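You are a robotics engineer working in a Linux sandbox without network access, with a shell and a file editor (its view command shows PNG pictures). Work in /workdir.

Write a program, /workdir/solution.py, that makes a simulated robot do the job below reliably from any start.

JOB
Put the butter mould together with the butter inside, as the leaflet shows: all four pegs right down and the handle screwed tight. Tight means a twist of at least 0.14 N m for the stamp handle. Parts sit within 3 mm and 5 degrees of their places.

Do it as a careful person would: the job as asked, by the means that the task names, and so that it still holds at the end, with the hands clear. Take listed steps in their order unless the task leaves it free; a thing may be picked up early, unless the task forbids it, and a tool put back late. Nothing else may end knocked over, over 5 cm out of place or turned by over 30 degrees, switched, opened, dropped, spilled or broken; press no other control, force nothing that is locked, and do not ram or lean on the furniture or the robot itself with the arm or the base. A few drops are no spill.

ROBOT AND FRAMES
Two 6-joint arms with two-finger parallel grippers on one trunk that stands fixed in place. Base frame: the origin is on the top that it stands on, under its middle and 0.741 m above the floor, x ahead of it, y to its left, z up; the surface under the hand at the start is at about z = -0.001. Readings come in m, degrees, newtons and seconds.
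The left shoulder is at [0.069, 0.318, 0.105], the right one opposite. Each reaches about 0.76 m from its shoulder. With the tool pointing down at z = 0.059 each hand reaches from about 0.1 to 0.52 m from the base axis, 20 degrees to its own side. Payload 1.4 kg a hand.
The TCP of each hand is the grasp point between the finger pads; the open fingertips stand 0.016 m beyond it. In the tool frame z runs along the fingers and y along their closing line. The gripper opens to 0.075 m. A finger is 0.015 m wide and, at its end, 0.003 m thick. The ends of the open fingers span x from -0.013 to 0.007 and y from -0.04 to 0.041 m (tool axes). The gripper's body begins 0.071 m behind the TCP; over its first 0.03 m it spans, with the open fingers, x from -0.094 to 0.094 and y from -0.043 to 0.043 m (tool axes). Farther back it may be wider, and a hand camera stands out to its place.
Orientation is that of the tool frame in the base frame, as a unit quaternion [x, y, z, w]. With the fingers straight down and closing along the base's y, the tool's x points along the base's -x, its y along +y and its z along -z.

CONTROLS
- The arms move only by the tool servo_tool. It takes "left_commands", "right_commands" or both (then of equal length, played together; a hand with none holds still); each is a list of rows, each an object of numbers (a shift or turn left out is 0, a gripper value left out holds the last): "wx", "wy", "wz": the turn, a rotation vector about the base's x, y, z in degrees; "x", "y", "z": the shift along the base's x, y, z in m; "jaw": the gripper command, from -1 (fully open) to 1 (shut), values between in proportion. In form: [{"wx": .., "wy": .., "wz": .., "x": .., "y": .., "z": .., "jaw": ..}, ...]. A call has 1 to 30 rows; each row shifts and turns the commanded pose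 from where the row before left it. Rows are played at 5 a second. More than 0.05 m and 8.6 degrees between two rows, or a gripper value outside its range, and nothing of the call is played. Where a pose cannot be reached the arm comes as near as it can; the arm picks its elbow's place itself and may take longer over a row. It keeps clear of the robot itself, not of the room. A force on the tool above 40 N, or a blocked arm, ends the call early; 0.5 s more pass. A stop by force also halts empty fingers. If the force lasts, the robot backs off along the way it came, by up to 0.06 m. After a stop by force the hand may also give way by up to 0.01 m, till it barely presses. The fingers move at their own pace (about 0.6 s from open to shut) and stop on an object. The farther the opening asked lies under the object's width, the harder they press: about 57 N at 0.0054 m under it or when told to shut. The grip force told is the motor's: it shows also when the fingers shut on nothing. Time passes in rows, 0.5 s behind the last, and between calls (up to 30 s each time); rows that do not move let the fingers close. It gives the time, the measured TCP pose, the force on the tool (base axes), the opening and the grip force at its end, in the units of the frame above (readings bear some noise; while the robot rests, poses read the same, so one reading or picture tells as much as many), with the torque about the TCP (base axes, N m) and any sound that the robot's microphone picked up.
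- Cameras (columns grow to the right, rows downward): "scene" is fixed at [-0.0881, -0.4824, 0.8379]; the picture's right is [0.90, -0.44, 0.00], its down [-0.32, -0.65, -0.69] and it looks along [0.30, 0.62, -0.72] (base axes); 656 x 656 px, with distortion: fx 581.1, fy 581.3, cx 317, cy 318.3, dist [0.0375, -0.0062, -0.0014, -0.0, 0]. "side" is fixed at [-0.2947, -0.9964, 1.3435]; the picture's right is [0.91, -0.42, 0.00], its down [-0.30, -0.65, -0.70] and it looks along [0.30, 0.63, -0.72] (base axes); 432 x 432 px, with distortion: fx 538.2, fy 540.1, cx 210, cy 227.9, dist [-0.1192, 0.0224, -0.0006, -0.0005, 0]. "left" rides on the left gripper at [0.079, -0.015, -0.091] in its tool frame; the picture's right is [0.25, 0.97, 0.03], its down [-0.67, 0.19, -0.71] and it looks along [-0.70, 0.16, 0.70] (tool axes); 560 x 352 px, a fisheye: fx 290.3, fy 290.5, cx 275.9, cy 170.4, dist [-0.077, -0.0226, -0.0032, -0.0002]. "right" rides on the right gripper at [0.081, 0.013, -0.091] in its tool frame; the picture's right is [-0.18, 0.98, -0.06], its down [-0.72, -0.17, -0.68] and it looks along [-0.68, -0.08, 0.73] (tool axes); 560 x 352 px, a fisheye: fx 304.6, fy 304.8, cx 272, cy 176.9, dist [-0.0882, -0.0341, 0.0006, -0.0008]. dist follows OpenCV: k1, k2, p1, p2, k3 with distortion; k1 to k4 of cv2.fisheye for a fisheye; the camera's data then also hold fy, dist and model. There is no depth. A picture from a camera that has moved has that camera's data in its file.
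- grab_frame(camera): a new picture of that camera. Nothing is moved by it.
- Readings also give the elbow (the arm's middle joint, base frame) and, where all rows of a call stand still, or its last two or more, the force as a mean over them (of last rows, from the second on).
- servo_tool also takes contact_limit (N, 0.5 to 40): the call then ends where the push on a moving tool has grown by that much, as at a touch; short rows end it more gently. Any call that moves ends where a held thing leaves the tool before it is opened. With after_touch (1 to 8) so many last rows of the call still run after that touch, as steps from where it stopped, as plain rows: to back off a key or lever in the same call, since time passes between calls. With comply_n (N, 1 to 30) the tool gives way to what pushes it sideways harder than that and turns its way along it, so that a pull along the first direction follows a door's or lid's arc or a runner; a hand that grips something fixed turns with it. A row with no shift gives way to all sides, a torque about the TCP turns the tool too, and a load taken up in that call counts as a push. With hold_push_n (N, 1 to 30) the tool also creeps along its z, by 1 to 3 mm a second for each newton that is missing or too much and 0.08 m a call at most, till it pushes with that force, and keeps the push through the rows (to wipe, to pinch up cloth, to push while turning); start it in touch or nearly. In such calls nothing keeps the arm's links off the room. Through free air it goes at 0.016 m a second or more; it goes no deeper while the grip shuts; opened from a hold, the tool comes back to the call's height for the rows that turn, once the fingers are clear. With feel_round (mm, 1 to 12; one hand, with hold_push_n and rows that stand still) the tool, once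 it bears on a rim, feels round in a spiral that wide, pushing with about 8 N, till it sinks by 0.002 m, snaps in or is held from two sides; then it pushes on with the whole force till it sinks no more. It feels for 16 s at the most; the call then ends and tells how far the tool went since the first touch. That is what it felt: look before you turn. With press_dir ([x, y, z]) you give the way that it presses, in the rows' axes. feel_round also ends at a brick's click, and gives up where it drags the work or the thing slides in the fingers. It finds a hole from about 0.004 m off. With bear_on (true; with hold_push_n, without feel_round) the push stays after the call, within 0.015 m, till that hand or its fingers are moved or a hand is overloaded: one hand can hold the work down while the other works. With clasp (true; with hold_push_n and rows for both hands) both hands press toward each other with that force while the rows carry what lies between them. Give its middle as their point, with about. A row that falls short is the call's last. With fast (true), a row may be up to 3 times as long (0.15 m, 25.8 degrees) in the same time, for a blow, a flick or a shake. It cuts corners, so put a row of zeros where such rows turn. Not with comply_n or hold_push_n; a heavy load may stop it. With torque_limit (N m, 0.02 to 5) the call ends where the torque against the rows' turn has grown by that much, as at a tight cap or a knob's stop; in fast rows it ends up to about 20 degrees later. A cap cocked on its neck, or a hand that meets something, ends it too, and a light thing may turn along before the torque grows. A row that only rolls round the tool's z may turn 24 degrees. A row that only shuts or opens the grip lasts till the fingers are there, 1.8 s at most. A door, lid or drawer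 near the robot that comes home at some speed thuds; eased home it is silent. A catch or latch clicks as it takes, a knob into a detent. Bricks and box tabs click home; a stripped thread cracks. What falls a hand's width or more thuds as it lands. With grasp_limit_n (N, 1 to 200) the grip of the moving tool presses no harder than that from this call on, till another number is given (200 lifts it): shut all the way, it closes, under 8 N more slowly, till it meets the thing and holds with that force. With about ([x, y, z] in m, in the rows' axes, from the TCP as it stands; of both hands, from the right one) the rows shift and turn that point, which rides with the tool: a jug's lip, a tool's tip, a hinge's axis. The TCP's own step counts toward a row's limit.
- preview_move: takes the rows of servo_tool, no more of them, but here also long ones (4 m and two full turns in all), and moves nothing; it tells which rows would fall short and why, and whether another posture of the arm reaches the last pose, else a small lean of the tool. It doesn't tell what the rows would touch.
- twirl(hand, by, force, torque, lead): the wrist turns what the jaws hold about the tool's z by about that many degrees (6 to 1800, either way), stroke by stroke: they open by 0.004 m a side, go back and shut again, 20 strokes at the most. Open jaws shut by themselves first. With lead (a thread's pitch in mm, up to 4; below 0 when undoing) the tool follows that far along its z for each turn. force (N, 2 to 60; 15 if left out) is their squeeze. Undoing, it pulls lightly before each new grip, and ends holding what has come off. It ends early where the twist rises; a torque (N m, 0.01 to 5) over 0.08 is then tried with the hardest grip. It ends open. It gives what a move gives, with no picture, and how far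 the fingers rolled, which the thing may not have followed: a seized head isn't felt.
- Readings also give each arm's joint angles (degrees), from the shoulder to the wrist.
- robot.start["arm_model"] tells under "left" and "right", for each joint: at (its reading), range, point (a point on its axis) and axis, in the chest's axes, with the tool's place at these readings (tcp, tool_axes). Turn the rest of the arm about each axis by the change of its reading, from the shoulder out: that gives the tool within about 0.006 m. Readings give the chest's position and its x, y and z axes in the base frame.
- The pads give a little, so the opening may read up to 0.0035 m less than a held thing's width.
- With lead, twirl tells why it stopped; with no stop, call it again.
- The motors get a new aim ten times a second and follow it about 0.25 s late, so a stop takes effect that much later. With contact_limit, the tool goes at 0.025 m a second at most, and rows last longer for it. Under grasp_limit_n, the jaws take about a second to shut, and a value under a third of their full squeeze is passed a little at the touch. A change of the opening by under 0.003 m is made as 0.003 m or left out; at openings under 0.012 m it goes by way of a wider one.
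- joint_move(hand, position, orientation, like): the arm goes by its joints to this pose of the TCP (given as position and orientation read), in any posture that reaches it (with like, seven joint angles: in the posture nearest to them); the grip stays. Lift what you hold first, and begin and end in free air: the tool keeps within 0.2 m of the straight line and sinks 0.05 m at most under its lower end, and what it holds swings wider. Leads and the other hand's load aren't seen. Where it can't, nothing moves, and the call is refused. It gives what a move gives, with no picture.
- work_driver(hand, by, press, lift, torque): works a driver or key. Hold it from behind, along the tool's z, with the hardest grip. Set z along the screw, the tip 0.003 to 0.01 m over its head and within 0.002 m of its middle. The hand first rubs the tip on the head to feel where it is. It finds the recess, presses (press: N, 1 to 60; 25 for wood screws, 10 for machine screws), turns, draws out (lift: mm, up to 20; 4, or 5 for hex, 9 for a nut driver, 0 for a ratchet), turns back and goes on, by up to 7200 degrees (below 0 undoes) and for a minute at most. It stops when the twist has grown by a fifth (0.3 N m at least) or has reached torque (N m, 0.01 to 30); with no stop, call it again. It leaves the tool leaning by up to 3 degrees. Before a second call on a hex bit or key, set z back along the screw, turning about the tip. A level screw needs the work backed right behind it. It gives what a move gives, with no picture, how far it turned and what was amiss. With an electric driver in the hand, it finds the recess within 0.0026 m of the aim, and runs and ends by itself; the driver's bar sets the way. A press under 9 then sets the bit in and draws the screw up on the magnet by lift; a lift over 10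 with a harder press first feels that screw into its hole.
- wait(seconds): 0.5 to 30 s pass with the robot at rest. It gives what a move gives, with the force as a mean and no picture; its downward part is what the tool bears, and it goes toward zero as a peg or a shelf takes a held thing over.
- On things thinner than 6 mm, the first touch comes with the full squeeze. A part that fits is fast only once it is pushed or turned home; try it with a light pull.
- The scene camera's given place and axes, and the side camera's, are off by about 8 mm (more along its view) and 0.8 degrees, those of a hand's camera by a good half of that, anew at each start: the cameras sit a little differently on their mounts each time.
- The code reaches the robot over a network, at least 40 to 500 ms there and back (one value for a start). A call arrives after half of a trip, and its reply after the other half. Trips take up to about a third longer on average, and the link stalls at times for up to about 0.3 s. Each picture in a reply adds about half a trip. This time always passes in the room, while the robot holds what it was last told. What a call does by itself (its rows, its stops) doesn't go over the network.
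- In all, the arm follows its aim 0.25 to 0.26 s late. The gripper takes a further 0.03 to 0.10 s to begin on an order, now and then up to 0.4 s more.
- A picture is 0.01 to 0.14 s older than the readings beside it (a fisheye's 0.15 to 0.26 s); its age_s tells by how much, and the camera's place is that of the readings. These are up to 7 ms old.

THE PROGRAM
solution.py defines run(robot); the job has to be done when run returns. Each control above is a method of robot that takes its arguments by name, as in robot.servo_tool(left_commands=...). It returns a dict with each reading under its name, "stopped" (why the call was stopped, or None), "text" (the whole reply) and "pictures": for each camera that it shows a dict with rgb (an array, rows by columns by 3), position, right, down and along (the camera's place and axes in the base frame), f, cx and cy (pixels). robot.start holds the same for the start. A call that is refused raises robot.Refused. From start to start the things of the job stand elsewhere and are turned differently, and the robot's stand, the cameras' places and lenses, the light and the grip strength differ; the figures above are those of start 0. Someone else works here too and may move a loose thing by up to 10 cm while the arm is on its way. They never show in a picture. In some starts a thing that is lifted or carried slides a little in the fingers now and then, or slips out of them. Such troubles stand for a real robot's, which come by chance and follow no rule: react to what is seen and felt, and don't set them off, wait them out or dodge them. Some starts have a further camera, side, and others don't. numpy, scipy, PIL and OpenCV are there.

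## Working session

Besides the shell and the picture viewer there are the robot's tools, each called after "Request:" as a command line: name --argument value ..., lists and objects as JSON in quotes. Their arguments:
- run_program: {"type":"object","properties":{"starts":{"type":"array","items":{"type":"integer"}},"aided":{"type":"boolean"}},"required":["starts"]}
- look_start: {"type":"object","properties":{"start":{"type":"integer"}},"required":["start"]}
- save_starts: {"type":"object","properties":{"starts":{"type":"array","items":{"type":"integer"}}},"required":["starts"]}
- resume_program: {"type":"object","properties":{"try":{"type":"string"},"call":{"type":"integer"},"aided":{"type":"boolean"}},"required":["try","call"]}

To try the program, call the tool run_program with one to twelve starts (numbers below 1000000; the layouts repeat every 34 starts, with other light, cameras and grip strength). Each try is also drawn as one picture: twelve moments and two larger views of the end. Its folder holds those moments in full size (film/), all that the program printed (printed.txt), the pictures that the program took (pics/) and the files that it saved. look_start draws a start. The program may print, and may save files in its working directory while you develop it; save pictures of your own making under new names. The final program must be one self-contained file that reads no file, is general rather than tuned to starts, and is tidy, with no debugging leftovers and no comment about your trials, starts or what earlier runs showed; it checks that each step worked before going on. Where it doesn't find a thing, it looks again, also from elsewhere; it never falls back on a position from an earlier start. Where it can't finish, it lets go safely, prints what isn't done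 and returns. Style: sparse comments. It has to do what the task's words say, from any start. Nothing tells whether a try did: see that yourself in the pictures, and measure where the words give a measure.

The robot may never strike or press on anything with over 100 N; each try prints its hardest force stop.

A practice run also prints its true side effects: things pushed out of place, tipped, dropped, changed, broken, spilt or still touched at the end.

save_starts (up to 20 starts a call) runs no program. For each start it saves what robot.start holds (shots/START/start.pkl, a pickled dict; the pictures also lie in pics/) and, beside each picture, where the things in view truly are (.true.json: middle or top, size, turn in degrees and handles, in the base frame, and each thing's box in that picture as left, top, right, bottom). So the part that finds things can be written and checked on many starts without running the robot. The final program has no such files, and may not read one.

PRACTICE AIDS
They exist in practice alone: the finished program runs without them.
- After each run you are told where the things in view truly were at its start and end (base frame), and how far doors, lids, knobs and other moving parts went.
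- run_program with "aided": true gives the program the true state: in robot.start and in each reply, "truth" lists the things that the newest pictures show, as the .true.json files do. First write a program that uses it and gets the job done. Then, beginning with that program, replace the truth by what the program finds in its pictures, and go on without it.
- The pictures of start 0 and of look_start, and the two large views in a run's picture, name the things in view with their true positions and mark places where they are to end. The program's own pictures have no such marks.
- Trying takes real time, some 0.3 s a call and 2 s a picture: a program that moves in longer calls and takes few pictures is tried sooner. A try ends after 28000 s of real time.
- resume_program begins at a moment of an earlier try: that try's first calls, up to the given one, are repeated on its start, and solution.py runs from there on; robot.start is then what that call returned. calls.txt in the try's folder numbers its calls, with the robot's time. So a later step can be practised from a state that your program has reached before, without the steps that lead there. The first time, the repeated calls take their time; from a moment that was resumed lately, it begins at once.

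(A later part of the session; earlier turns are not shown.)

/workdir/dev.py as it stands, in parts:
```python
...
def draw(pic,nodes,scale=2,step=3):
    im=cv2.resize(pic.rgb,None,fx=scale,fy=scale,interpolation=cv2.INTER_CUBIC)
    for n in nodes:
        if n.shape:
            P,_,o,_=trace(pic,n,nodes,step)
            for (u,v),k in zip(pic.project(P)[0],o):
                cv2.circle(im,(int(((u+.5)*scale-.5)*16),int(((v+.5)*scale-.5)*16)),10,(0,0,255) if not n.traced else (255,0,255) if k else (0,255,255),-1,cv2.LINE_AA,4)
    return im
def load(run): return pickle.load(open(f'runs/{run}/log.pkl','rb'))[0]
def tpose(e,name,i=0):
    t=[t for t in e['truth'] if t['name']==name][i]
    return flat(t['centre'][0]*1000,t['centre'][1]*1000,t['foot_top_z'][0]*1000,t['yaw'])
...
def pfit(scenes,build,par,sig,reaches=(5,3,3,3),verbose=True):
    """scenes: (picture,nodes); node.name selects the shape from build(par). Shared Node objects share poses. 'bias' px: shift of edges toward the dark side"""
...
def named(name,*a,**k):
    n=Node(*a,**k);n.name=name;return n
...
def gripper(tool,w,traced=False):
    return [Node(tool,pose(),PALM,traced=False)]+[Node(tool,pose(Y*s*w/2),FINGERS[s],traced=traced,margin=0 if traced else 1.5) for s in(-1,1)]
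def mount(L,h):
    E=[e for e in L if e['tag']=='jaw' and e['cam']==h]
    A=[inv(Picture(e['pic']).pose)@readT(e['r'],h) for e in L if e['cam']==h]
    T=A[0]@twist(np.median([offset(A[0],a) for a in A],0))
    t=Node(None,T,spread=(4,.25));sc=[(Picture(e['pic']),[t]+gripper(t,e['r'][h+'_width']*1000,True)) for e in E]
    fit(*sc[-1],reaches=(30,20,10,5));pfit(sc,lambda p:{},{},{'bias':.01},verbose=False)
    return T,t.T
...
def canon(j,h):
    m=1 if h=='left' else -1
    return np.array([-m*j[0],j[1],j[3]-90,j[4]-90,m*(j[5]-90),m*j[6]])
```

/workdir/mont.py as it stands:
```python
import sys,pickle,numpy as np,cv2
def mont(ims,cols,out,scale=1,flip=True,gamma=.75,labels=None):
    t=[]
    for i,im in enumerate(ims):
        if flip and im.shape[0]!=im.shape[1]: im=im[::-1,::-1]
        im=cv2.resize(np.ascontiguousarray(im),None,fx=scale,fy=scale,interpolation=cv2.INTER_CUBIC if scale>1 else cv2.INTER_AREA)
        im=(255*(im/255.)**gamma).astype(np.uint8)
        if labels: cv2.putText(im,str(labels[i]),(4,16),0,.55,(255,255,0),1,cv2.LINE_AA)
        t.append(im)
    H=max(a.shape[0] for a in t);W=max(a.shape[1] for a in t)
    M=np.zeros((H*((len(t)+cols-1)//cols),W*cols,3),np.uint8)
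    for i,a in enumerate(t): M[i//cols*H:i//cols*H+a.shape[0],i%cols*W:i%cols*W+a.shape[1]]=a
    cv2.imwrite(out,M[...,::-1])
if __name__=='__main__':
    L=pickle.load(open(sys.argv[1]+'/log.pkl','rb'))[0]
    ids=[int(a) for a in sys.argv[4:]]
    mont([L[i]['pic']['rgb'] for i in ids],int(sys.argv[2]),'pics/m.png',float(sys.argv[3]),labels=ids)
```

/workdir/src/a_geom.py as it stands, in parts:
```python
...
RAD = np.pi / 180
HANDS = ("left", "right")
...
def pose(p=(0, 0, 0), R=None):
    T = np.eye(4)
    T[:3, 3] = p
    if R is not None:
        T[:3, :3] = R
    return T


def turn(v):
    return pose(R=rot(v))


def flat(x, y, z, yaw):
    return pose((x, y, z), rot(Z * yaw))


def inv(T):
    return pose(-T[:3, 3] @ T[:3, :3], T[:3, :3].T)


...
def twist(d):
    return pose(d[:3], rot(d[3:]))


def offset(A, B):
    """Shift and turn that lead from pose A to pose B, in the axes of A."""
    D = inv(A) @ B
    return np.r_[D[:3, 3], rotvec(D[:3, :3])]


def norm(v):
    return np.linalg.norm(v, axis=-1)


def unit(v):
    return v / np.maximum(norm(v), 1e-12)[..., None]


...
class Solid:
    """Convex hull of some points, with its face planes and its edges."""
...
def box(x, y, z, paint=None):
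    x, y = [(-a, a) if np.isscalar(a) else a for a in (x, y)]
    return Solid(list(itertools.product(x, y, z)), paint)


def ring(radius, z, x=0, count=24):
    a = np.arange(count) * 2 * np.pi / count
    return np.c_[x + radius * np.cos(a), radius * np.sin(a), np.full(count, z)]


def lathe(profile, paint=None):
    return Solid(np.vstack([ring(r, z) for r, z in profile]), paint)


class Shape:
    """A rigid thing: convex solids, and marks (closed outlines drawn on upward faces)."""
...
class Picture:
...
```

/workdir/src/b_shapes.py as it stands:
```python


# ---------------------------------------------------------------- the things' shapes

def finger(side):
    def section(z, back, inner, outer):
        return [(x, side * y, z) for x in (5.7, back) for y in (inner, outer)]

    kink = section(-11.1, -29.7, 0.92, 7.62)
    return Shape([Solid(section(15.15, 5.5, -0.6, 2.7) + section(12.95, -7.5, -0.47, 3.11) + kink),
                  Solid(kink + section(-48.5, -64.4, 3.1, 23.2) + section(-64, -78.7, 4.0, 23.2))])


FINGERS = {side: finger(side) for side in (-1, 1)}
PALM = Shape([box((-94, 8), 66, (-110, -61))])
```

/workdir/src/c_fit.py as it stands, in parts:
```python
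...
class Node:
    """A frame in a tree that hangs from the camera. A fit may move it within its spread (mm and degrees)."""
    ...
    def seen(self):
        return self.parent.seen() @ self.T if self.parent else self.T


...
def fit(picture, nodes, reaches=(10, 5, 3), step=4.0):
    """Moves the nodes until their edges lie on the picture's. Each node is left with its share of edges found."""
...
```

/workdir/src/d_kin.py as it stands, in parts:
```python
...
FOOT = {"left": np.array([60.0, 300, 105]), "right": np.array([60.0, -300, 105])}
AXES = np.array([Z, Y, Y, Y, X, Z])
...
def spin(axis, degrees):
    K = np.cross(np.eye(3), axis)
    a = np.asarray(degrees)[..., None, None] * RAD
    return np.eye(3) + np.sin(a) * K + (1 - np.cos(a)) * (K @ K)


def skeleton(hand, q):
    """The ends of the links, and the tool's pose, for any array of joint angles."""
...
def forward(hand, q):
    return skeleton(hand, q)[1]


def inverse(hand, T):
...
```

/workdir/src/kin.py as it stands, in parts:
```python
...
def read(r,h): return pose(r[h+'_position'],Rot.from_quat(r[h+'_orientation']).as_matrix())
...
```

```bash
cd /workdir && cat >> src/b_shapes.py <<'E'

BOARD = Shape([box(129.6, 74.6, (1.4, 17.6), "wood"), box(54.6, 28.5, (17.6, 27.5), "wood")]
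              + [box(50, (s * 44.9, s * 53.9), (17.6, 28.9), "wood") for s in (-1, 1)])
E
cat > t8.py <<'E'
from dev import *
out={}
for run in('007_start10','007_start26','007_start27'):
    L=load(run);JL=pickle.load(open(f'runs/{run}/log.pkl','rb'))[1]
    for h in HANDS:
        E=[e for e in L if e['cam']==h and e['tag'] in('cal',)]
        M0,M=mount(L,h);off=np.zeros(6)
        for it in range(2):
          D=[]
          for e in E:
            p=Picture(e['pic']);tool=Node(None,M);q=canon(e['r'][h+'_joint angles'],h);B=tpose(e,'mould board')
            slack=Node(tool,pose(),spread=(10,4));b=Node(slack,inv(forward(h,q+off))@B,BOARD)
            fit(p,[tool,slack,b]+gripper(tool,75),(50,35,25,12,6,3,3)[2*it:])
            if b.support>.6: D.append((q,inv(M)@b.seen(),B,min([j for j in JL if j[0]==h],key=lambda j:norm(j[3]-q))[1],offset(forward(h,q),p.pose@M0)))
          off=np.median([inverse(h,d[2]@inv(d[1]))-d[0] for d in D],0)
        print(run,h,len(D),off,np.std([d[4] for d in D],0));out[run,h]=D
pickle.dump(out,open('cal.pkl','wb'))
E
python3 t8.py
cat > t5.py <<'E'
from dev import *
C=pickle.load(open('cal.pkl','rb'))
def grav(h,q):
    e,T=skeleton(h,q);R=np.eye(3);tau=[]
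    cm=[(0,e[0]),(1.3,(e[0]+e[1])/2),(1.0,(e[1]+e[2])/2),(.45,e[2]*.5+e[3]*.5),(.35,e[3]),(.8,e[3]*.8+e[5]*.2+T[:3,2]*40)]
    org=[FOOT[h],*e[:5]]
    for i in range(6):
        ax=R@AXES[i];R=R@spin(AXES[i],q[i]);tau.append(sum(np.cross(c-org[i],-Z*m*9.81e-3)@ax for m,c in cm[i:]))
    return np.array(tau)
for (run,h),D in C.items():
    Q=np.array([c[0] for c in D]);G=np.array([grav(h,q) for q in Q]);dq=np.array([c[3] for c in D]);B0=D[0][2];print(run,h)
    for use in('od','ogd','oda','odf','ogdf','ogdl','ogds'):
        def res(x):
            B=B0@twist(x[:6]);Tm=twist(x[6:12]);q=Q+x[12:18]+('g' in use)*x[18:24]*G+('d' in use)*x[24:30]*np.sign(dq)+('s' in use)*x[30:36]*np.sin(Q*RAD)+('s' in use)*x[36:42]*(np.cos(Q*RAD)-1)
            Ts=forward(h,q)
            if 'a' in use: Ts[:,:3,3]+=x[30]*(Ts[:,:3,3]-forward(h,Q)[:,:3,3])
            if 'f' in use: Ts=pose(FOOT[h])@twist(x[30:36])@pose(-FOOT[h])@Ts
            if 'l' in use:
                e=skeleton(h,q)[0];Ts[:,:3,3]+=sum(x[30+i]*unit(e[:,i+1]-e[:,i]) for i in range(3))
            r=np.array([offset(T@Tm,B@inv(c[1])) for T,c in zip(Ts,D)])
            return np.r_[(r/[.4,.4,.4,.15,.15,.15]).ravel(),x/np.r_[.5,.5,.5,.02,.02,.4,.7,.7,.7,.2,.2,.2,[5]*6,[.3]*6,[.2]*6,[5]*12]]
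        s=least_squares(res,np.zeros(42),loss='soft_l1',f_scale=3);r=s.fun[:-42].reshape(-1,6)*[.4,.4,.4,.15,.15,.15]
        print('  ',use,r.std(0),'%.0f'%s.cost,s.x[30:36] if use[-1]!='d' else s.x[18:24],s.x[:6])
E
python3 t5.py
```

```text
007_start10 left 22 [-0.01  1.06 -0.32  1.1   2.34  0.17] [0.27 0.23 0.24 0.05 0.05 0.03]
007_start10 right 22 [ 0.78 -0.77  0.64 -0.75 -0.67 -3.79] [0.15 0.22 0.21 0.07 0.06 0.03]
007_start26 left 22 [ 2.12  6.73 -4.75  6.39  2.16 -3.16] [0.21 0.19 0.26 0.05 0.05 0.04]
007_start26 right 22 [ 0.65  0.59 -0.47 -0.02 -1.36  0.44] [0.17 0.21 0.22 0.03 0.04 0.05]
007_start27 left 22 [ 1.22  1.57 -0.92  2.56 -0.85 -2.64] [0.23 0.33 0.19 0.09 0.06 0.05]
007_start27 right 22 [ 0.88  1.67 -0.95  1.08 -2.57  2.37] [0.21 0.22 0.14 0.05 0.08 0.04]
007_start10 left
   od [0.63 0.54 0.57 0.22 0.24 0.16] 130 [ 0. -0.  0. -0.  0.  0.] [-1.18  0.27 -0.11 -0.04  0.01  0.37]
   ogd [0.51 0.51 0.53 0.17 0.21 0.16] 101 [ 0.    0.02  0.51  0.25 -0.05 -0.17] [ 0.12 -0.13  0.05 -0.02  0.01  0.43]
   oda [0.59 0.48 0.54 0.23 0.23 0.17] 118 [-0.19  0.    0.    0.    0.    0.  ] [-0.58  0.24  0.03 -0.02  0.    0.57]
   odf [0.54 0.37 0.46 0.21 0.19 0.15] 90 [ 4.38  1.11  0.09  0.17 -0.83 -0.23] [-0.02 -0.04 -0.    0.   -0.    0.21]
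   ogdf [0.49 0.35 0.4  0.18 0.17 0.12] 76 [ 4.46  1.59 -1.14  0.05 -0.91 -0.25] [-0.02 -0.04  0.01  0.    0.    0.23]
   ogdl [0.52 0.51 0.52 0.17 0.21 0.16] 101 [ 0.07 -0.53 -1.05  0.    0.    0.  ] [ 0.16 -0.14  0.13 -0.02  0.01  0.42]
   ogds [0.46 0.4  0.47 0.14 0.19 0.14] 79 [ 0.72 -0.68 -0.23 -1.28 -0.24  0.03] [-0.2  -0.04 -0.05 -0.01  0.    0.53]
007_start10 right
   od [0.73 0.51 0.58 0.14 0.21 0.1 ] 134 [ 0.  0. -0. -0.  0. -0.] [ 0.18  2.84  1.16 -0.    0.14  1.02]
   ogd [0.43 0.39 0.49 0.14 0.17 0.12] 90 [-0.    0.12  0.59  0.18  0.3  -0.02] [ 0.18  3.27  0.15 -0.    0.07  1.04]
   oda [0.7  0.47 0.47 0.12 0.18 0.1 ] 114 [-0.76  0.    0.    0.    0.    0.  ] [ 3.06  2.37  0.77 -0.    0.03  0.34]
   odf [0.39 0.46 0.31 0.12 0.15 0.07] 53 [-5.1  -0.37 -6.14 -0.6  -0.33 -0.11] [ 0.03  0.04  0.06 -0.    0.    0.1 ]
   ogdf [0.28 0.34 0.26 0.11 0.14 0.07] 38 [-5.11 -0.41 -2.24 -0.46 -0.4  -0.1 ] [ 0.03  0.04  0.02 -0.    0.    0.1 ]
   ogdl [0.42 0.38 0.51 0.13 0.17 0.12] 86 [-2.39 -1.59 -0.61  0.    0.    0.  ] [ 0.19  2.26  0.15 -0.    0.05  1.09]
   ogds [0.39 0.41 0.5  0.13 0.16 0.11] 75 [ 0.85 -0.68 -0.22 -0.47 -0.66  0.01] [ 0.19  1.67  0.01 -0.    0.04  1.  ]
007_start26 left
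   od [0.73 1.05 0.73 0.27 0.24 0.12] 359 [-0.  0. -0. -0.  0.  0.] [23.04  3.52  0.65  0.03  0.04  4.63]
   ogd [0.46 0.86 0.71 0.25 0.19 0.17] 295 [-0.    0.04  1.13  0.06  0.26 -0.04] [19.03  3.18  0.23  0.01  0.02  4.2 ]
   oda [0.7  1.   0.82 0.25 0.25 0.14] 351 [-0.12  0.    0.    0.    0.    0.  ] [22.37  2.45  0.56  0.02  0.03  5.2 ]
   odf [0.45 0.77 0.55 0.23 0.2  0.15] 133 [28.39 -6.23 -6.45  1.12  0.04  0.07] [ 0.08  0.12  0.06 -0.   -0.    0.25]
   ogdf [0.35 0.74 0.54 0.22 0.17 0.14] 117 [28.09 -6.15 -4.64  0.83 -0.12  0.06] [ 0.08  0.12  0.04 -0.   -0.    0.25]
   ogdl [0.41 0.89 0.78 0.23 0.2  0.17] 275 [-2.34  8.01 -6.88  0.    0.    0.  ] [12.95  2.77  0.1   0.01  0.02  3.52]
   ogds [0.45 0.81 0.63 0.24 0.19 0.19] 280 [-0.43  2.94 -0.68 -1.04 -0.48  0.17] [17.75  3.07  0.06  0.    0.02  3.99]
007_start26 right
   od [0.6  0.68 0.53 0.17 0.19 0.11] 104 [ 0. -0.  0. -0. -0.  0.] [-0.3   0.23  0.28  0.03 -0.04  0.14]
   ogd [0.47 0.52 0.44 0.14 0.15 0.12] 74 [-0.    0.07  0.55  0.26  0.47 -0.12] [ 0.09 -0.12  0.24  0.02 -0.02  0.14]
   oda [0.55 0.58 0.42 0.16 0.18 0.13] 87 [-0.41  0.    0.    0.    0.    0.  ] [-0.81 -0.31  0.15  0.01 -0.03 -0.05]
   odf [0.42 0.52 0.35 0.15 0.1  0.09] 56 [ 1.08 -0.44 -1.34 -1.04 -0.15  0.23] [ 0.01  0.01  0.01  0.    0.   -0.05]
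   ogdf [0.37 0.42 0.24 0.15 0.1  0.08] 44 [ 1.36 -0.16 -1.8  -0.8  -0.3   0.24] [ 0.    0.01  0.02  0.    0.   -0.06]
   ogdl [0.48 0.51 0.44 0.14 0.15 0.11] 73 [-1.62  0.53 -2.19  0.    0.    0.  ] [ 0.09 -0.13  0.18  0.02 -0.02  0.17]
   ogds [0.36 0.41 0.33 0.14 0.11 0.1 ] 51 [ 1.64 -0.47  0.3  -1.36 -0.98  0.04] [-0.05  0.03  0.17  0.01 -0.01  0.04]
007_start27 left
   od [0.51 0.56 0.67 0.15 0.19 0.12] 104 [-0. -0. -0. -0. -0.  0.] [-0.33 -1.   -0.15 -0.01 -0.02  0.93]
   ogd [0.42 0.5  0.57 0.15 0.2  0.13] 90 [-0.    0.05  0.74 -0.08  0.15 -0.05] [-0.02 -0.33 -0.   -0.01 -0.01  0.95]
   oda [0.49 0.55 0.61 0.15 0.19 0.13] 102 [0.12 0.   0.   0.   0.   0.  ] [-0.43 -1.38 -0.37 -0.   -0.03  0.87]
   odf [0.42 0.44 0.51 0.13 0.19 0.1 ] 75 [ 8.1   2.15 -0.92  0.58 -0.59  0.15] [ 0.05 -0.05  0.01  0.    0.    0.4 ]
   ogdf [0.39 0.42 0.48 0.13 0.19 0.1 ] 73 [ 8.04  1.93 -1.96  0.34 -0.64  0.14] [ 0.05 -0.05  0.02 -0.    0.    0.39]
   ogdl [0.42 0.5  0.58 0.15 0.2  0.13] 88 [-0.09  0.69 -2.13  0.    0.    0.  ] [ 0.2   0.07  0.23 -0.01 -0.01  0.9 ]
   ogds [0.4  0.44 0.56 0.15 0.18 0.12] 81 [ 1.93  0.81  0.6  -1.53 -0.34 -0.  ] [-0.03 -0.35 -0.1  -0.   -0.01  0.98]
007_start27 right
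   od [0.58 0.54 0.63 0.2  0.2  0.12] 157 [ 0. -0.  0.  0.  0.  0.] [ 8.61 -0.48  0.23 -0.04  0.02  0.13]
   ogd [0.47 0.45 0.57 0.18 0.19 0.12] 127 [ 0.    0.03  0.55  0.26  0.2  -0.04] [ 7.31 -0.43 -0.15 -0.03  0.02  0.27]
   oda [0.55 0.53 0.61 0.21 0.18 0.13] 148 [-0.15  0.    0.    0.    0.    0.  ] [ 8.73 -0.35  0.37 -0.02  0.02  0.01]
   odf [0.44 0.44 0.35 0.2  0.16 0.11] 76 [ 6.66  6.86 -3.96 -0.48 -0.41 -0.  ] [ 0.08 -0.02  0.04 -0.   -0.    0.03]
   ogdf [0.37 0.4  0.34 0.18 0.14 0.1 ] 62 [ 6.02  6.76 -1.72 -0.36 -0.47 -0.02] [ 0.08 -0.02  0.02 -0.    0.    0.03]
   ogdl [0.49 0.49 0.51 0.17 0.18 0.12] 114 [-1.39  4.8  -5.49  0.    0.    0.  ] [ 4.72 -0.35 -0.12 -0.03  0.02  0.48]
   ogds [0.46 0.46 0.49 0.19 0.17 0.11] 115 [-0.01  0.86  0.68 -1.64 -0.24  0.11] [ 6.31 -0.41 -0.01 -0.03  0.02  0.31]
```

```bash
cd /workdir && python3 - <<'E'
s=open('t5.py').read()
s=s.replace("('od','ogd','oda','odf','ogdf','ogdl','ogds')","('ogdf','ogdp','ogdfp','ogdfs','ogdps','ogdfps')")
s=s.replace("q=Q+x[12:18]","q=(inverse(h,pose(x[42:45])@forward(h,Q)) if 'p' in use else Q)+x[12:18]")
s=s.replace("twist(x[30:36])","twist(x[45:51])").replace("[5]*12]]","[1.5]*12,[30]*6,[1]*3]]").replace("np.zeros(42)","np.zeros(51)").replace("[:-42]","[:-51]")
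s=s.replace("s.x[30:36] if use[-1]!='d' else s.x[18:24],s.x[:6])","s.x[42:])\n    print(s.x[6:42].reshape(-1,6))")
open('t5.py','w').write(s)
E
python3 t5.py
```

```text
007_start10 left
   ogdf [0.49 0.35 0.4  0.18 0.17 0.12] 76 [ 0.    0.   -0.    6.04  2.31 -1.22  0.08 -0.89 -0.03]
   ogdp [0.5  0.5  0.53 0.18 0.2  0.17] 101 [ 1.56  1.03 -0.34  0.    0.    0.    0.    0.    0.  ]
   ogdfp [0.49 0.34 0.4  0.18 0.17 0.13] 75 [ 17.97 -12.46  -3.1  -11.81  15.07   2.23  -0.02  -0.95  -0.03]
   ogdfs [0.47 0.35 0.39 0.14 0.18 0.12] 69 [ 0.   -0.    0.    5.52  2.22 -3.24 -0.26 -1.05 -0.03]
   ogdps [0.45 0.41 0.46 0.14 0.19 0.14] 79 [ 4.71  0.79 -0.24  0.    0.    0.    0.    0.    0.  ]
   ogdfps [0.47 0.34 0.39 0.14 0.18 0.12] 69 [  8.93  -0.16 -11.36  -3.33   2.34   7.77  -0.28  -1.1   -0.02]
[[-0.34  0.18  0.07  0.15  0.52 -0.01]
 [-0.6   0.95  0.23  1.03  1.95  1.09]
 [-0.    0.02 -0.07  0.42 -0.03 -0.08]
 [-0.16 -0.05  0.03  0.02 -0.05 -0.09]
 [ 0.09  0.49  0.22 -0.68 -0.69  0.  ]
 [-0.07  1.11  0.14  0.82  0.84  0.09]]
007_start10 right
   ogdf [0.28 0.34 0.26 0.11 0.14 0.07] 38 [-0.    0.   -0.   -5.57 -0.09 -2.42 -0.46 -0.39 -0.01]
   ogdp [0.41 0.38 0.47 0.13 0.17 0.12] 70 [-7.86  0.89 -0.85  0.    0.    0.    0.    0.    0.  ]
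   ogdfp [0.28 0.34 0.26 0.11 0.15 0.07] 38 [-7.68 -8.13 -3.11  2.16  8.04  0.77 -0.45 -0.41 -0.01]
   ogdfs [0.27 0.35 0.24 0.11 0.14 0.05] 35 [-0.   -0.   -0.   -5.53 -0.23 -1.91 -0.4  -0.52 -0.02]
   ogdps [0.4  0.38 0.47 0.12 0.16 0.1 ] 63 [-7.29  1.1   0.31  0.    0.    0.    0.    0.    0.  ]
   ogdfps [0.27 0.35 0.24 0.11 0.14 0.05] 35 [-1.36 -0.06 -0.36 -4.18 -0.17 -1.55 -0.4  -0.52 -0.02]
[[ 0.06  0.25 -0.25  0.08  0.05 -0.01]
 [-0.38  0.51 -1.87 -0.43 -0.01 -2.82]
 [-0.   -0.02  0.22  0.28  0.03  0.  ]
 [-0.16 -0.03 -0.02 -0.04 -0.05 -0.05]
 [ 0.24  0.63  0.21 -0.35 -0.28  0.  ]
 [ 0.22 -0.42 -0.05  0.73 -0.37 -0.08]]
007_start26 left
   ogdf [0.36 0.75 0.53 0.22 0.17 0.14] 106 [ 0.   -0.    0.   29.55 -5.65 -5.54  0.78 -0.18 -0.  ]
   ogdp [0.39 0.78 0.51 0.22 0.2  0.17] 122 [26.6  -9.44 -7.06  0.    0.    0.    0.    0.    0.  ]
   ogdfp [0.3  0.69 0.49 0.22 0.17 0.14] 99 [ 32.54 -15.39  -8.38  -1.31   9.07   4.61   0.36  -0.7   -0.01]
   ogdfs [0.36 0.73 0.45 0.21 0.18 0.12] 97 [ 0.    0.   -0.   31.32 -7.92 -7.92  0.17 -0.73  0.  ]
   ogdps [0.34 0.68 0.46 0.21 0.2  0.15] 103 [ 30.86 -10.    -5.67   0.     0.     0.     0.     0.     0.  ]
   ogdfps [0.3  0.65 0.44 0.22 0.18 0.12] 90 [ 32.33 -12.8   -7.57   0.09   4.63   0.44   0.    -0.98  -0.  ]
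[[-0.02  0.06  0.32  0.09  0.22 -0.  ]
 [-0.04  0.7   0.99  6.61  1.81 -1.05]
 [-0.   -0.05 -0.    0.28 -0.1  -0.01]
 [-0.2  -0.12 -0.02 -0.01 -0.08  0.01]
 [-0.16  0.73 -0.7  -1.41 -0.65  0.07]
 [ 0.53  0.76 -1.11 -0.07  0.62 -0.06]]
007_start26 right
   ogdf [0.37 0.42 0.24 0.15 0.1  0.08] 44 [-0.   -0.    0.    1.72 -0.32 -2.03 -0.76 -0.32  0.02]
   ogdp [0.44 0.54 0.44 0.14 0.15 0.11] 72 [-2.84  1.89 -2.46  0.    0.    0.    0.    0.    0.  ]
   ogdfp [0.36 0.42 0.24 0.15 0.1  0.08] 44 [-7.7   4.34 -0.96  9.34 -4.56 -0.96 -0.76 -0.32  0.02]
   ogdfs [0.34 0.39 0.21 0.14 0.09 0.06] 38 [ 0.    0.    0.    1.36 -0.36 -3.59 -0.58 -0.38  0.02]
   ogdps [0.36 0.43 0.34 0.13 0.12 0.1 ] 53 [-0.18  1.97 -4.    0.    0.    0.    0.    0.    0.  ]
   ogdfps [0.34 0.39 0.21 0.14 0.1  0.07] 38 [ -9.46  13.11  -4.84  10.59 -13.46   1.44  -0.55  -0.38   0.02]
[[ 0.05  0.01  0.05 -0.03 -0.01 -0.  ]
 [ 0.43  0.11 -1.21  0.67 -0.65  0.48]
 [ 0.    0.02 -0.    0.35  0.01 -0.03]
 [-0.16 -0.05 -0.02 -0.02 -0.07 -0.06]
 [ 0.16  0.51  0.41 -0.56 -0.58  0.03]
 [ 0.2   0.7   0.    0.96 -1.05 -0.06]]
007_start27 left
   ogdf [0.39 0.42 0.48 0.13 0.19 0.1 ] 71 [-0.    0.   -0.   11.12  3.34 -2.37  0.33 -0.65 -0.  ]
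   ogdp [0.4  0.48 0.59 0.15 0.2  0.13] 88 [ 6.63  1.77 -1.67  0.    0.    0.    0.    0.    0.  ]
   ogdfp [0.39 0.42 0.48 0.13 0.19 0.1 ] 71 [ 3.23 -9.77 -1.4   7.94 12.95 -1.11  0.28 -0.69 -0.  ]
   ogdfs [0.37 0.41 0.43 0.14 0.19 0.09] 64 [ 0.   -0.   -0.   10.84  3.75 -4.23  0.2  -0.93  0.01]
   ogdps [0.37 0.46 0.56 0.14 0.19 0.13] 80 [ 8.88  1.15 -1.99  0.    0.    0.    0.    0.    0.  ]
   ogdfps [0.37 0.41 0.41 0.14 0.19 0.1 ] 64 [ 14.76 -16.84  10.7   -3.08  19.86 -15.02   0.11  -1.     0.01]
[[ 0.03  0.29 -1.06  0.18  0.1  -0.02]
 [ 0.24  0.38 -0.81  2.57 -1.38 -1.13]
 [-0.    0.04  0.12  0.23  0.09 -0.01]
 [-0.15 -0.09 -0.03  0.01 -0.06 -0.05]
 [ 0.47  0.77  0.75 -0.55 -0.45 -0.06]
 [-0.19  0.04  0.27  1.67  0.52  0.01]]
007_start27 right
   ogdf [0.37 0.4  0.34 0.18 0.14 0.1 ] 61 [ 0.    0.   -0.    6.07  7.02 -2.01 -0.36 -0.47 -0.  ]
   ogdp [0.41 0.45 0.55 0.17 0.18 0.12] 84 [4.98 7.75 0.18 0.   0.   0.   0.   0.   0.  ]
   ogdfp [0.37 0.4  0.34 0.18 0.14 0.1 ] 61 [ 0.99  2.41  1.7   5.08  4.62 -3.61 -0.34 -0.48 -0.  ]
   ogdfs [0.34 0.39 0.32 0.17 0.14 0.08] 52 [ 0.   -0.   -0.    6.72  7.01 -3.89 -0.23 -0.77 -0.  ]
   ogdps [0.38 0.42 0.52 0.18 0.17 0.09] 75 [ 6.08  7.34 -2.01  0.    0.    0.    0.    0.    0.  ]
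   ogdfps [0.33 0.38 0.32 0.17 0.14 0.08] 52 [ 0.4  -5.7  -5.87  6.56 12.87  1.83 -0.21 -0.79 -0.  ]
[[-0.11  0.44 -0.18  0.01  0.36 -0.03]
 [-0.09 -0.26 -0.33  1.62 -2.03  3.34]
 [-0.    0.05  0.11  0.18 -0.03  0.03]
 [-0.17 -0.04 -0.01 -0.04 -0.01 -0.04]
 [-0.05  0.06  0.45 -1.19 -0.59  0.05]
 [-0.4   0.19  0.87  1.16  0.39 -0.02]]
```

```bash
cd /workdir
cat > t9.py <<'E'
from dev import *
par=dict(sx=55,sy=7,sz=64,t0=22,t1=42,tx=89,tcx=84,tcy=2,tcz=2,hx=75,hr=4,
 ex=62,ey=6,ez=64,m0=28.5,m1=45.5,mz0=21,mz1=43,
 ox=60,oy=100,oz=10,rx=50,rz=22,rg=2,rw=8,
 px=90,py=25,pz=36,gr=7,gt=68,gc=2,gcr=2,
 ax=53.5,ay=28,az=16,ur=5.5,uz=32,uc=2,ucr=1,
 bx=52,by=26,bz=44,br=5,
 h0=13,h1=13,h2=10,h3=15.5,h4=17,h5=15,h6=10,z1=3,z2=18,z3=28,z4=37,z5=46,z6=51)
def rounded(x,y,z,r):
    d=unit(np.array([v for v in itertools.product((0,.5,1),repeat=3) if max(v)==1]))
    return Solid(np.vstack([(np.array([x-r,y-r,z/2-r])+r*d)*s+Z*z/2 for s in itertools.product((-1,1),repeat=3)]))
def build(p):
    globals().update(p)
    ten=lambda s:Solid([(s*x,y,z) for x,c,d in((sx,0,0),(tcx,0,0),(tx,tcy,tcz)) for y in(-sy+c,sy-c) for z in(t0+d,t1-d)])
    return dict(side=Shape([box(sx,sy,(0,sz)),ten(1),ten(-1)],[ring(hr,t1,s*hx) for s in(-1,1)]),
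     end=Shape([box(ex,ey,(0,mz0)),box(ex,ey,(mz1,ez))]+[box(x,ey,(mz0,mz1)) for x in(m0,(m1,ex),(-ex,-m1))]),
     rack=Shape([box(ox,oy,(0,oz))]+[box(rx,(y+s*(t+rg),y+s*(t+rg+rw)),(oz,rz)) for y,t in((-78,6),(-26,6),(26,7),(78,7)) for s in(-1,1)]),
     ph=Shape([box(px,py,(0,pz))]),peg=Shape([lathe([(gr,30),(gr,gt-gc),(gr-gcr,gt)])]),
     stamp=Shape([box(ax,ay,(0,az)),lathe([(ur,az),(ur,uz-uc),(ur-ucr,uz)])]),butter=Shape([rounded(bx,by,bz,br)]),
     handle=Shape([lathe([(h0,0),(h1,z1),(h2,z2)]),lathe([(h2,z2),(h3,z3),(h4,z4),(h5,z5),(h6,z6)])]))
S=build(par);L=load('006_start18');h='left';M0,M=mount(L,h);off=np.zeros(6);sc=[]
for it in range(2):
  O=[];sc=[]
  for i,e in enumerate(L[:20]):
    if it==0 and i>4: break
    p=Picture(e['pic']);tool=Node(None,M);q=canon(e['r'][h+'_joint angles'],h)
    slack=Node(tool,pose(),spread=(10,4) if it==0 else (3,.7));w=Node(slack,inv(forward(h,q+off)))
    b=Node(w,flat(283,199,-1,-86) if i==0 else flat(256,272,-1,-86),BOARD);ns=[tool,slack,w,b]+gripper(tool,75)
    if it:
      if not sc:
        sp_=(.6,.6,.5,.3,.3,.6)
        things=[('side',flat(239,506,9,111),sp_),('side',flat(287,524,9,111),sp_),('end',flat(142,468,9,111),sp_),('end',flat(190,487,9,111),sp_),('rack',flat(214,496,-1,-69),sp_),('ph',flat(155,-50,-1,-59),sp_),('stamp',flat(432,279,-1,-177),sp_),('butter',flat(405,-3,7,164),sp_),
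          ('handle',flat(444,375,15,20)@turn(X*85)@pose(-Z*25.5),(1,1,1,2,2,.01))]+[('peg',flat(155,-50,5,-59)@pose(X*x),sp_) for x in(-69,-23,23,69)]
      ns+=[named(n,w,T,S[n],spread=s) for n,T,s in things]
    fit(p,ns,(50,35,25,12,6,3)[2*it:]);sc.append((p,ns))
    O.append(inverse(h,inv(inv(M)@w.seen()))-q)
  off=np.median(O,0);print(off,np.std(O,0))
pfit(sc,build,par,dict(z1=.5,z3=.5,z4=.5,z5=.5),(8,6,4,3,3,3))
pickle.dump(par,open('par.pkl','wb'))
def crop(i,x,y): return draw(*sc[i],scale=3)[::-1,::-1][y*3:y*3+600,x*3:x*3+650]
mont([crop(13,110,140),crop(15,185,150),crop(12,130,150),crop(8,230,150),crop(18,120,150),crop(19,180,150)],3,'pics/m.png',1,flip=False)
E
time python3 t9.py
```

```text
[ 0.5  -0.94  1.08 -0.79 -0.14  3.59] [0.82 1.92 1.88 2.03 0.88 0.82]
[ 0.37 -0.63  0.68 -0.51  0.01  3.76] [0.45 0.62 0.76 0.49 0.6  0.38]
reach 8 n 12963 share 0.72 rms 0.57 bias 0.07
reach 6 n 12717 share 0.71 rms 0.48 bias -0.12
reach 4 n 12741 share 0.70 rms 0.37 bias -0.06
reach 3 n 12798 share 0.69 rms 0.35 bias -0.01
reach 3 n 12832 share 0.69 rms 0.35 bias -0.01
reach 3 n 12850 share 0.69 rms 0.35 bias -0.01
sx=55.13(0.15), sy=6.92(0.03), sz=62.87(0.21), t0=19.33(0.26), t1=42.98(0.21), tx=89.16(0.18), tcx=84.35(0.37), tcy=2.35(0.14), tcz=2.21(0.19), hx=75.65(0.19), hr=3.71(0.09), ex=61.96(0.13), ey=6.00(0.04), ez=63.18(0.22), m0=28.66(0.14), m1=44.20(0.16), mz0=18.54(0.31), mz1=44.14(0.27), ox=60.20(0.14), oy=99.37(0.12), oz=8.86(0.18), rx=49.65(0.18), rz=20.54(0.21), rg=0.16(0.09), rw=7.84(0.08), px=90.29(0.32), py=25.01(0.12), pz=34.69(0.37), gr=6.91(0.07), gt=67.09(1.04), gc=3.17(1.07), gcr=2.15(1.01), ax=53.52(0.13), ay=27.71(0.07), az=13.77(0.17), ur=5.87(0.14), uz=30.75(0.28), uc=4.64(1.16), ucr=1.36(0.19), bx=51.78(0.40), by=25.98(0.21), bz=43.93(0.45), br=6.13(0.67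), h0=13.96(0.91), h1=20.43(0.22), h2=13.94(0.26), h3=16.74(0.23), h4=17.51(0.22), h5=13.97(0.38), h6=7.67(0.76), z1=3.38(0.31), z2=20.70(0.69), z3=28.13(0.47), z4=36.70(0.43), z5=46.20(0.37), z6=50.47(0.43)
real	0m15.190s
user	0m17.658s
sys	0m0.260s
```

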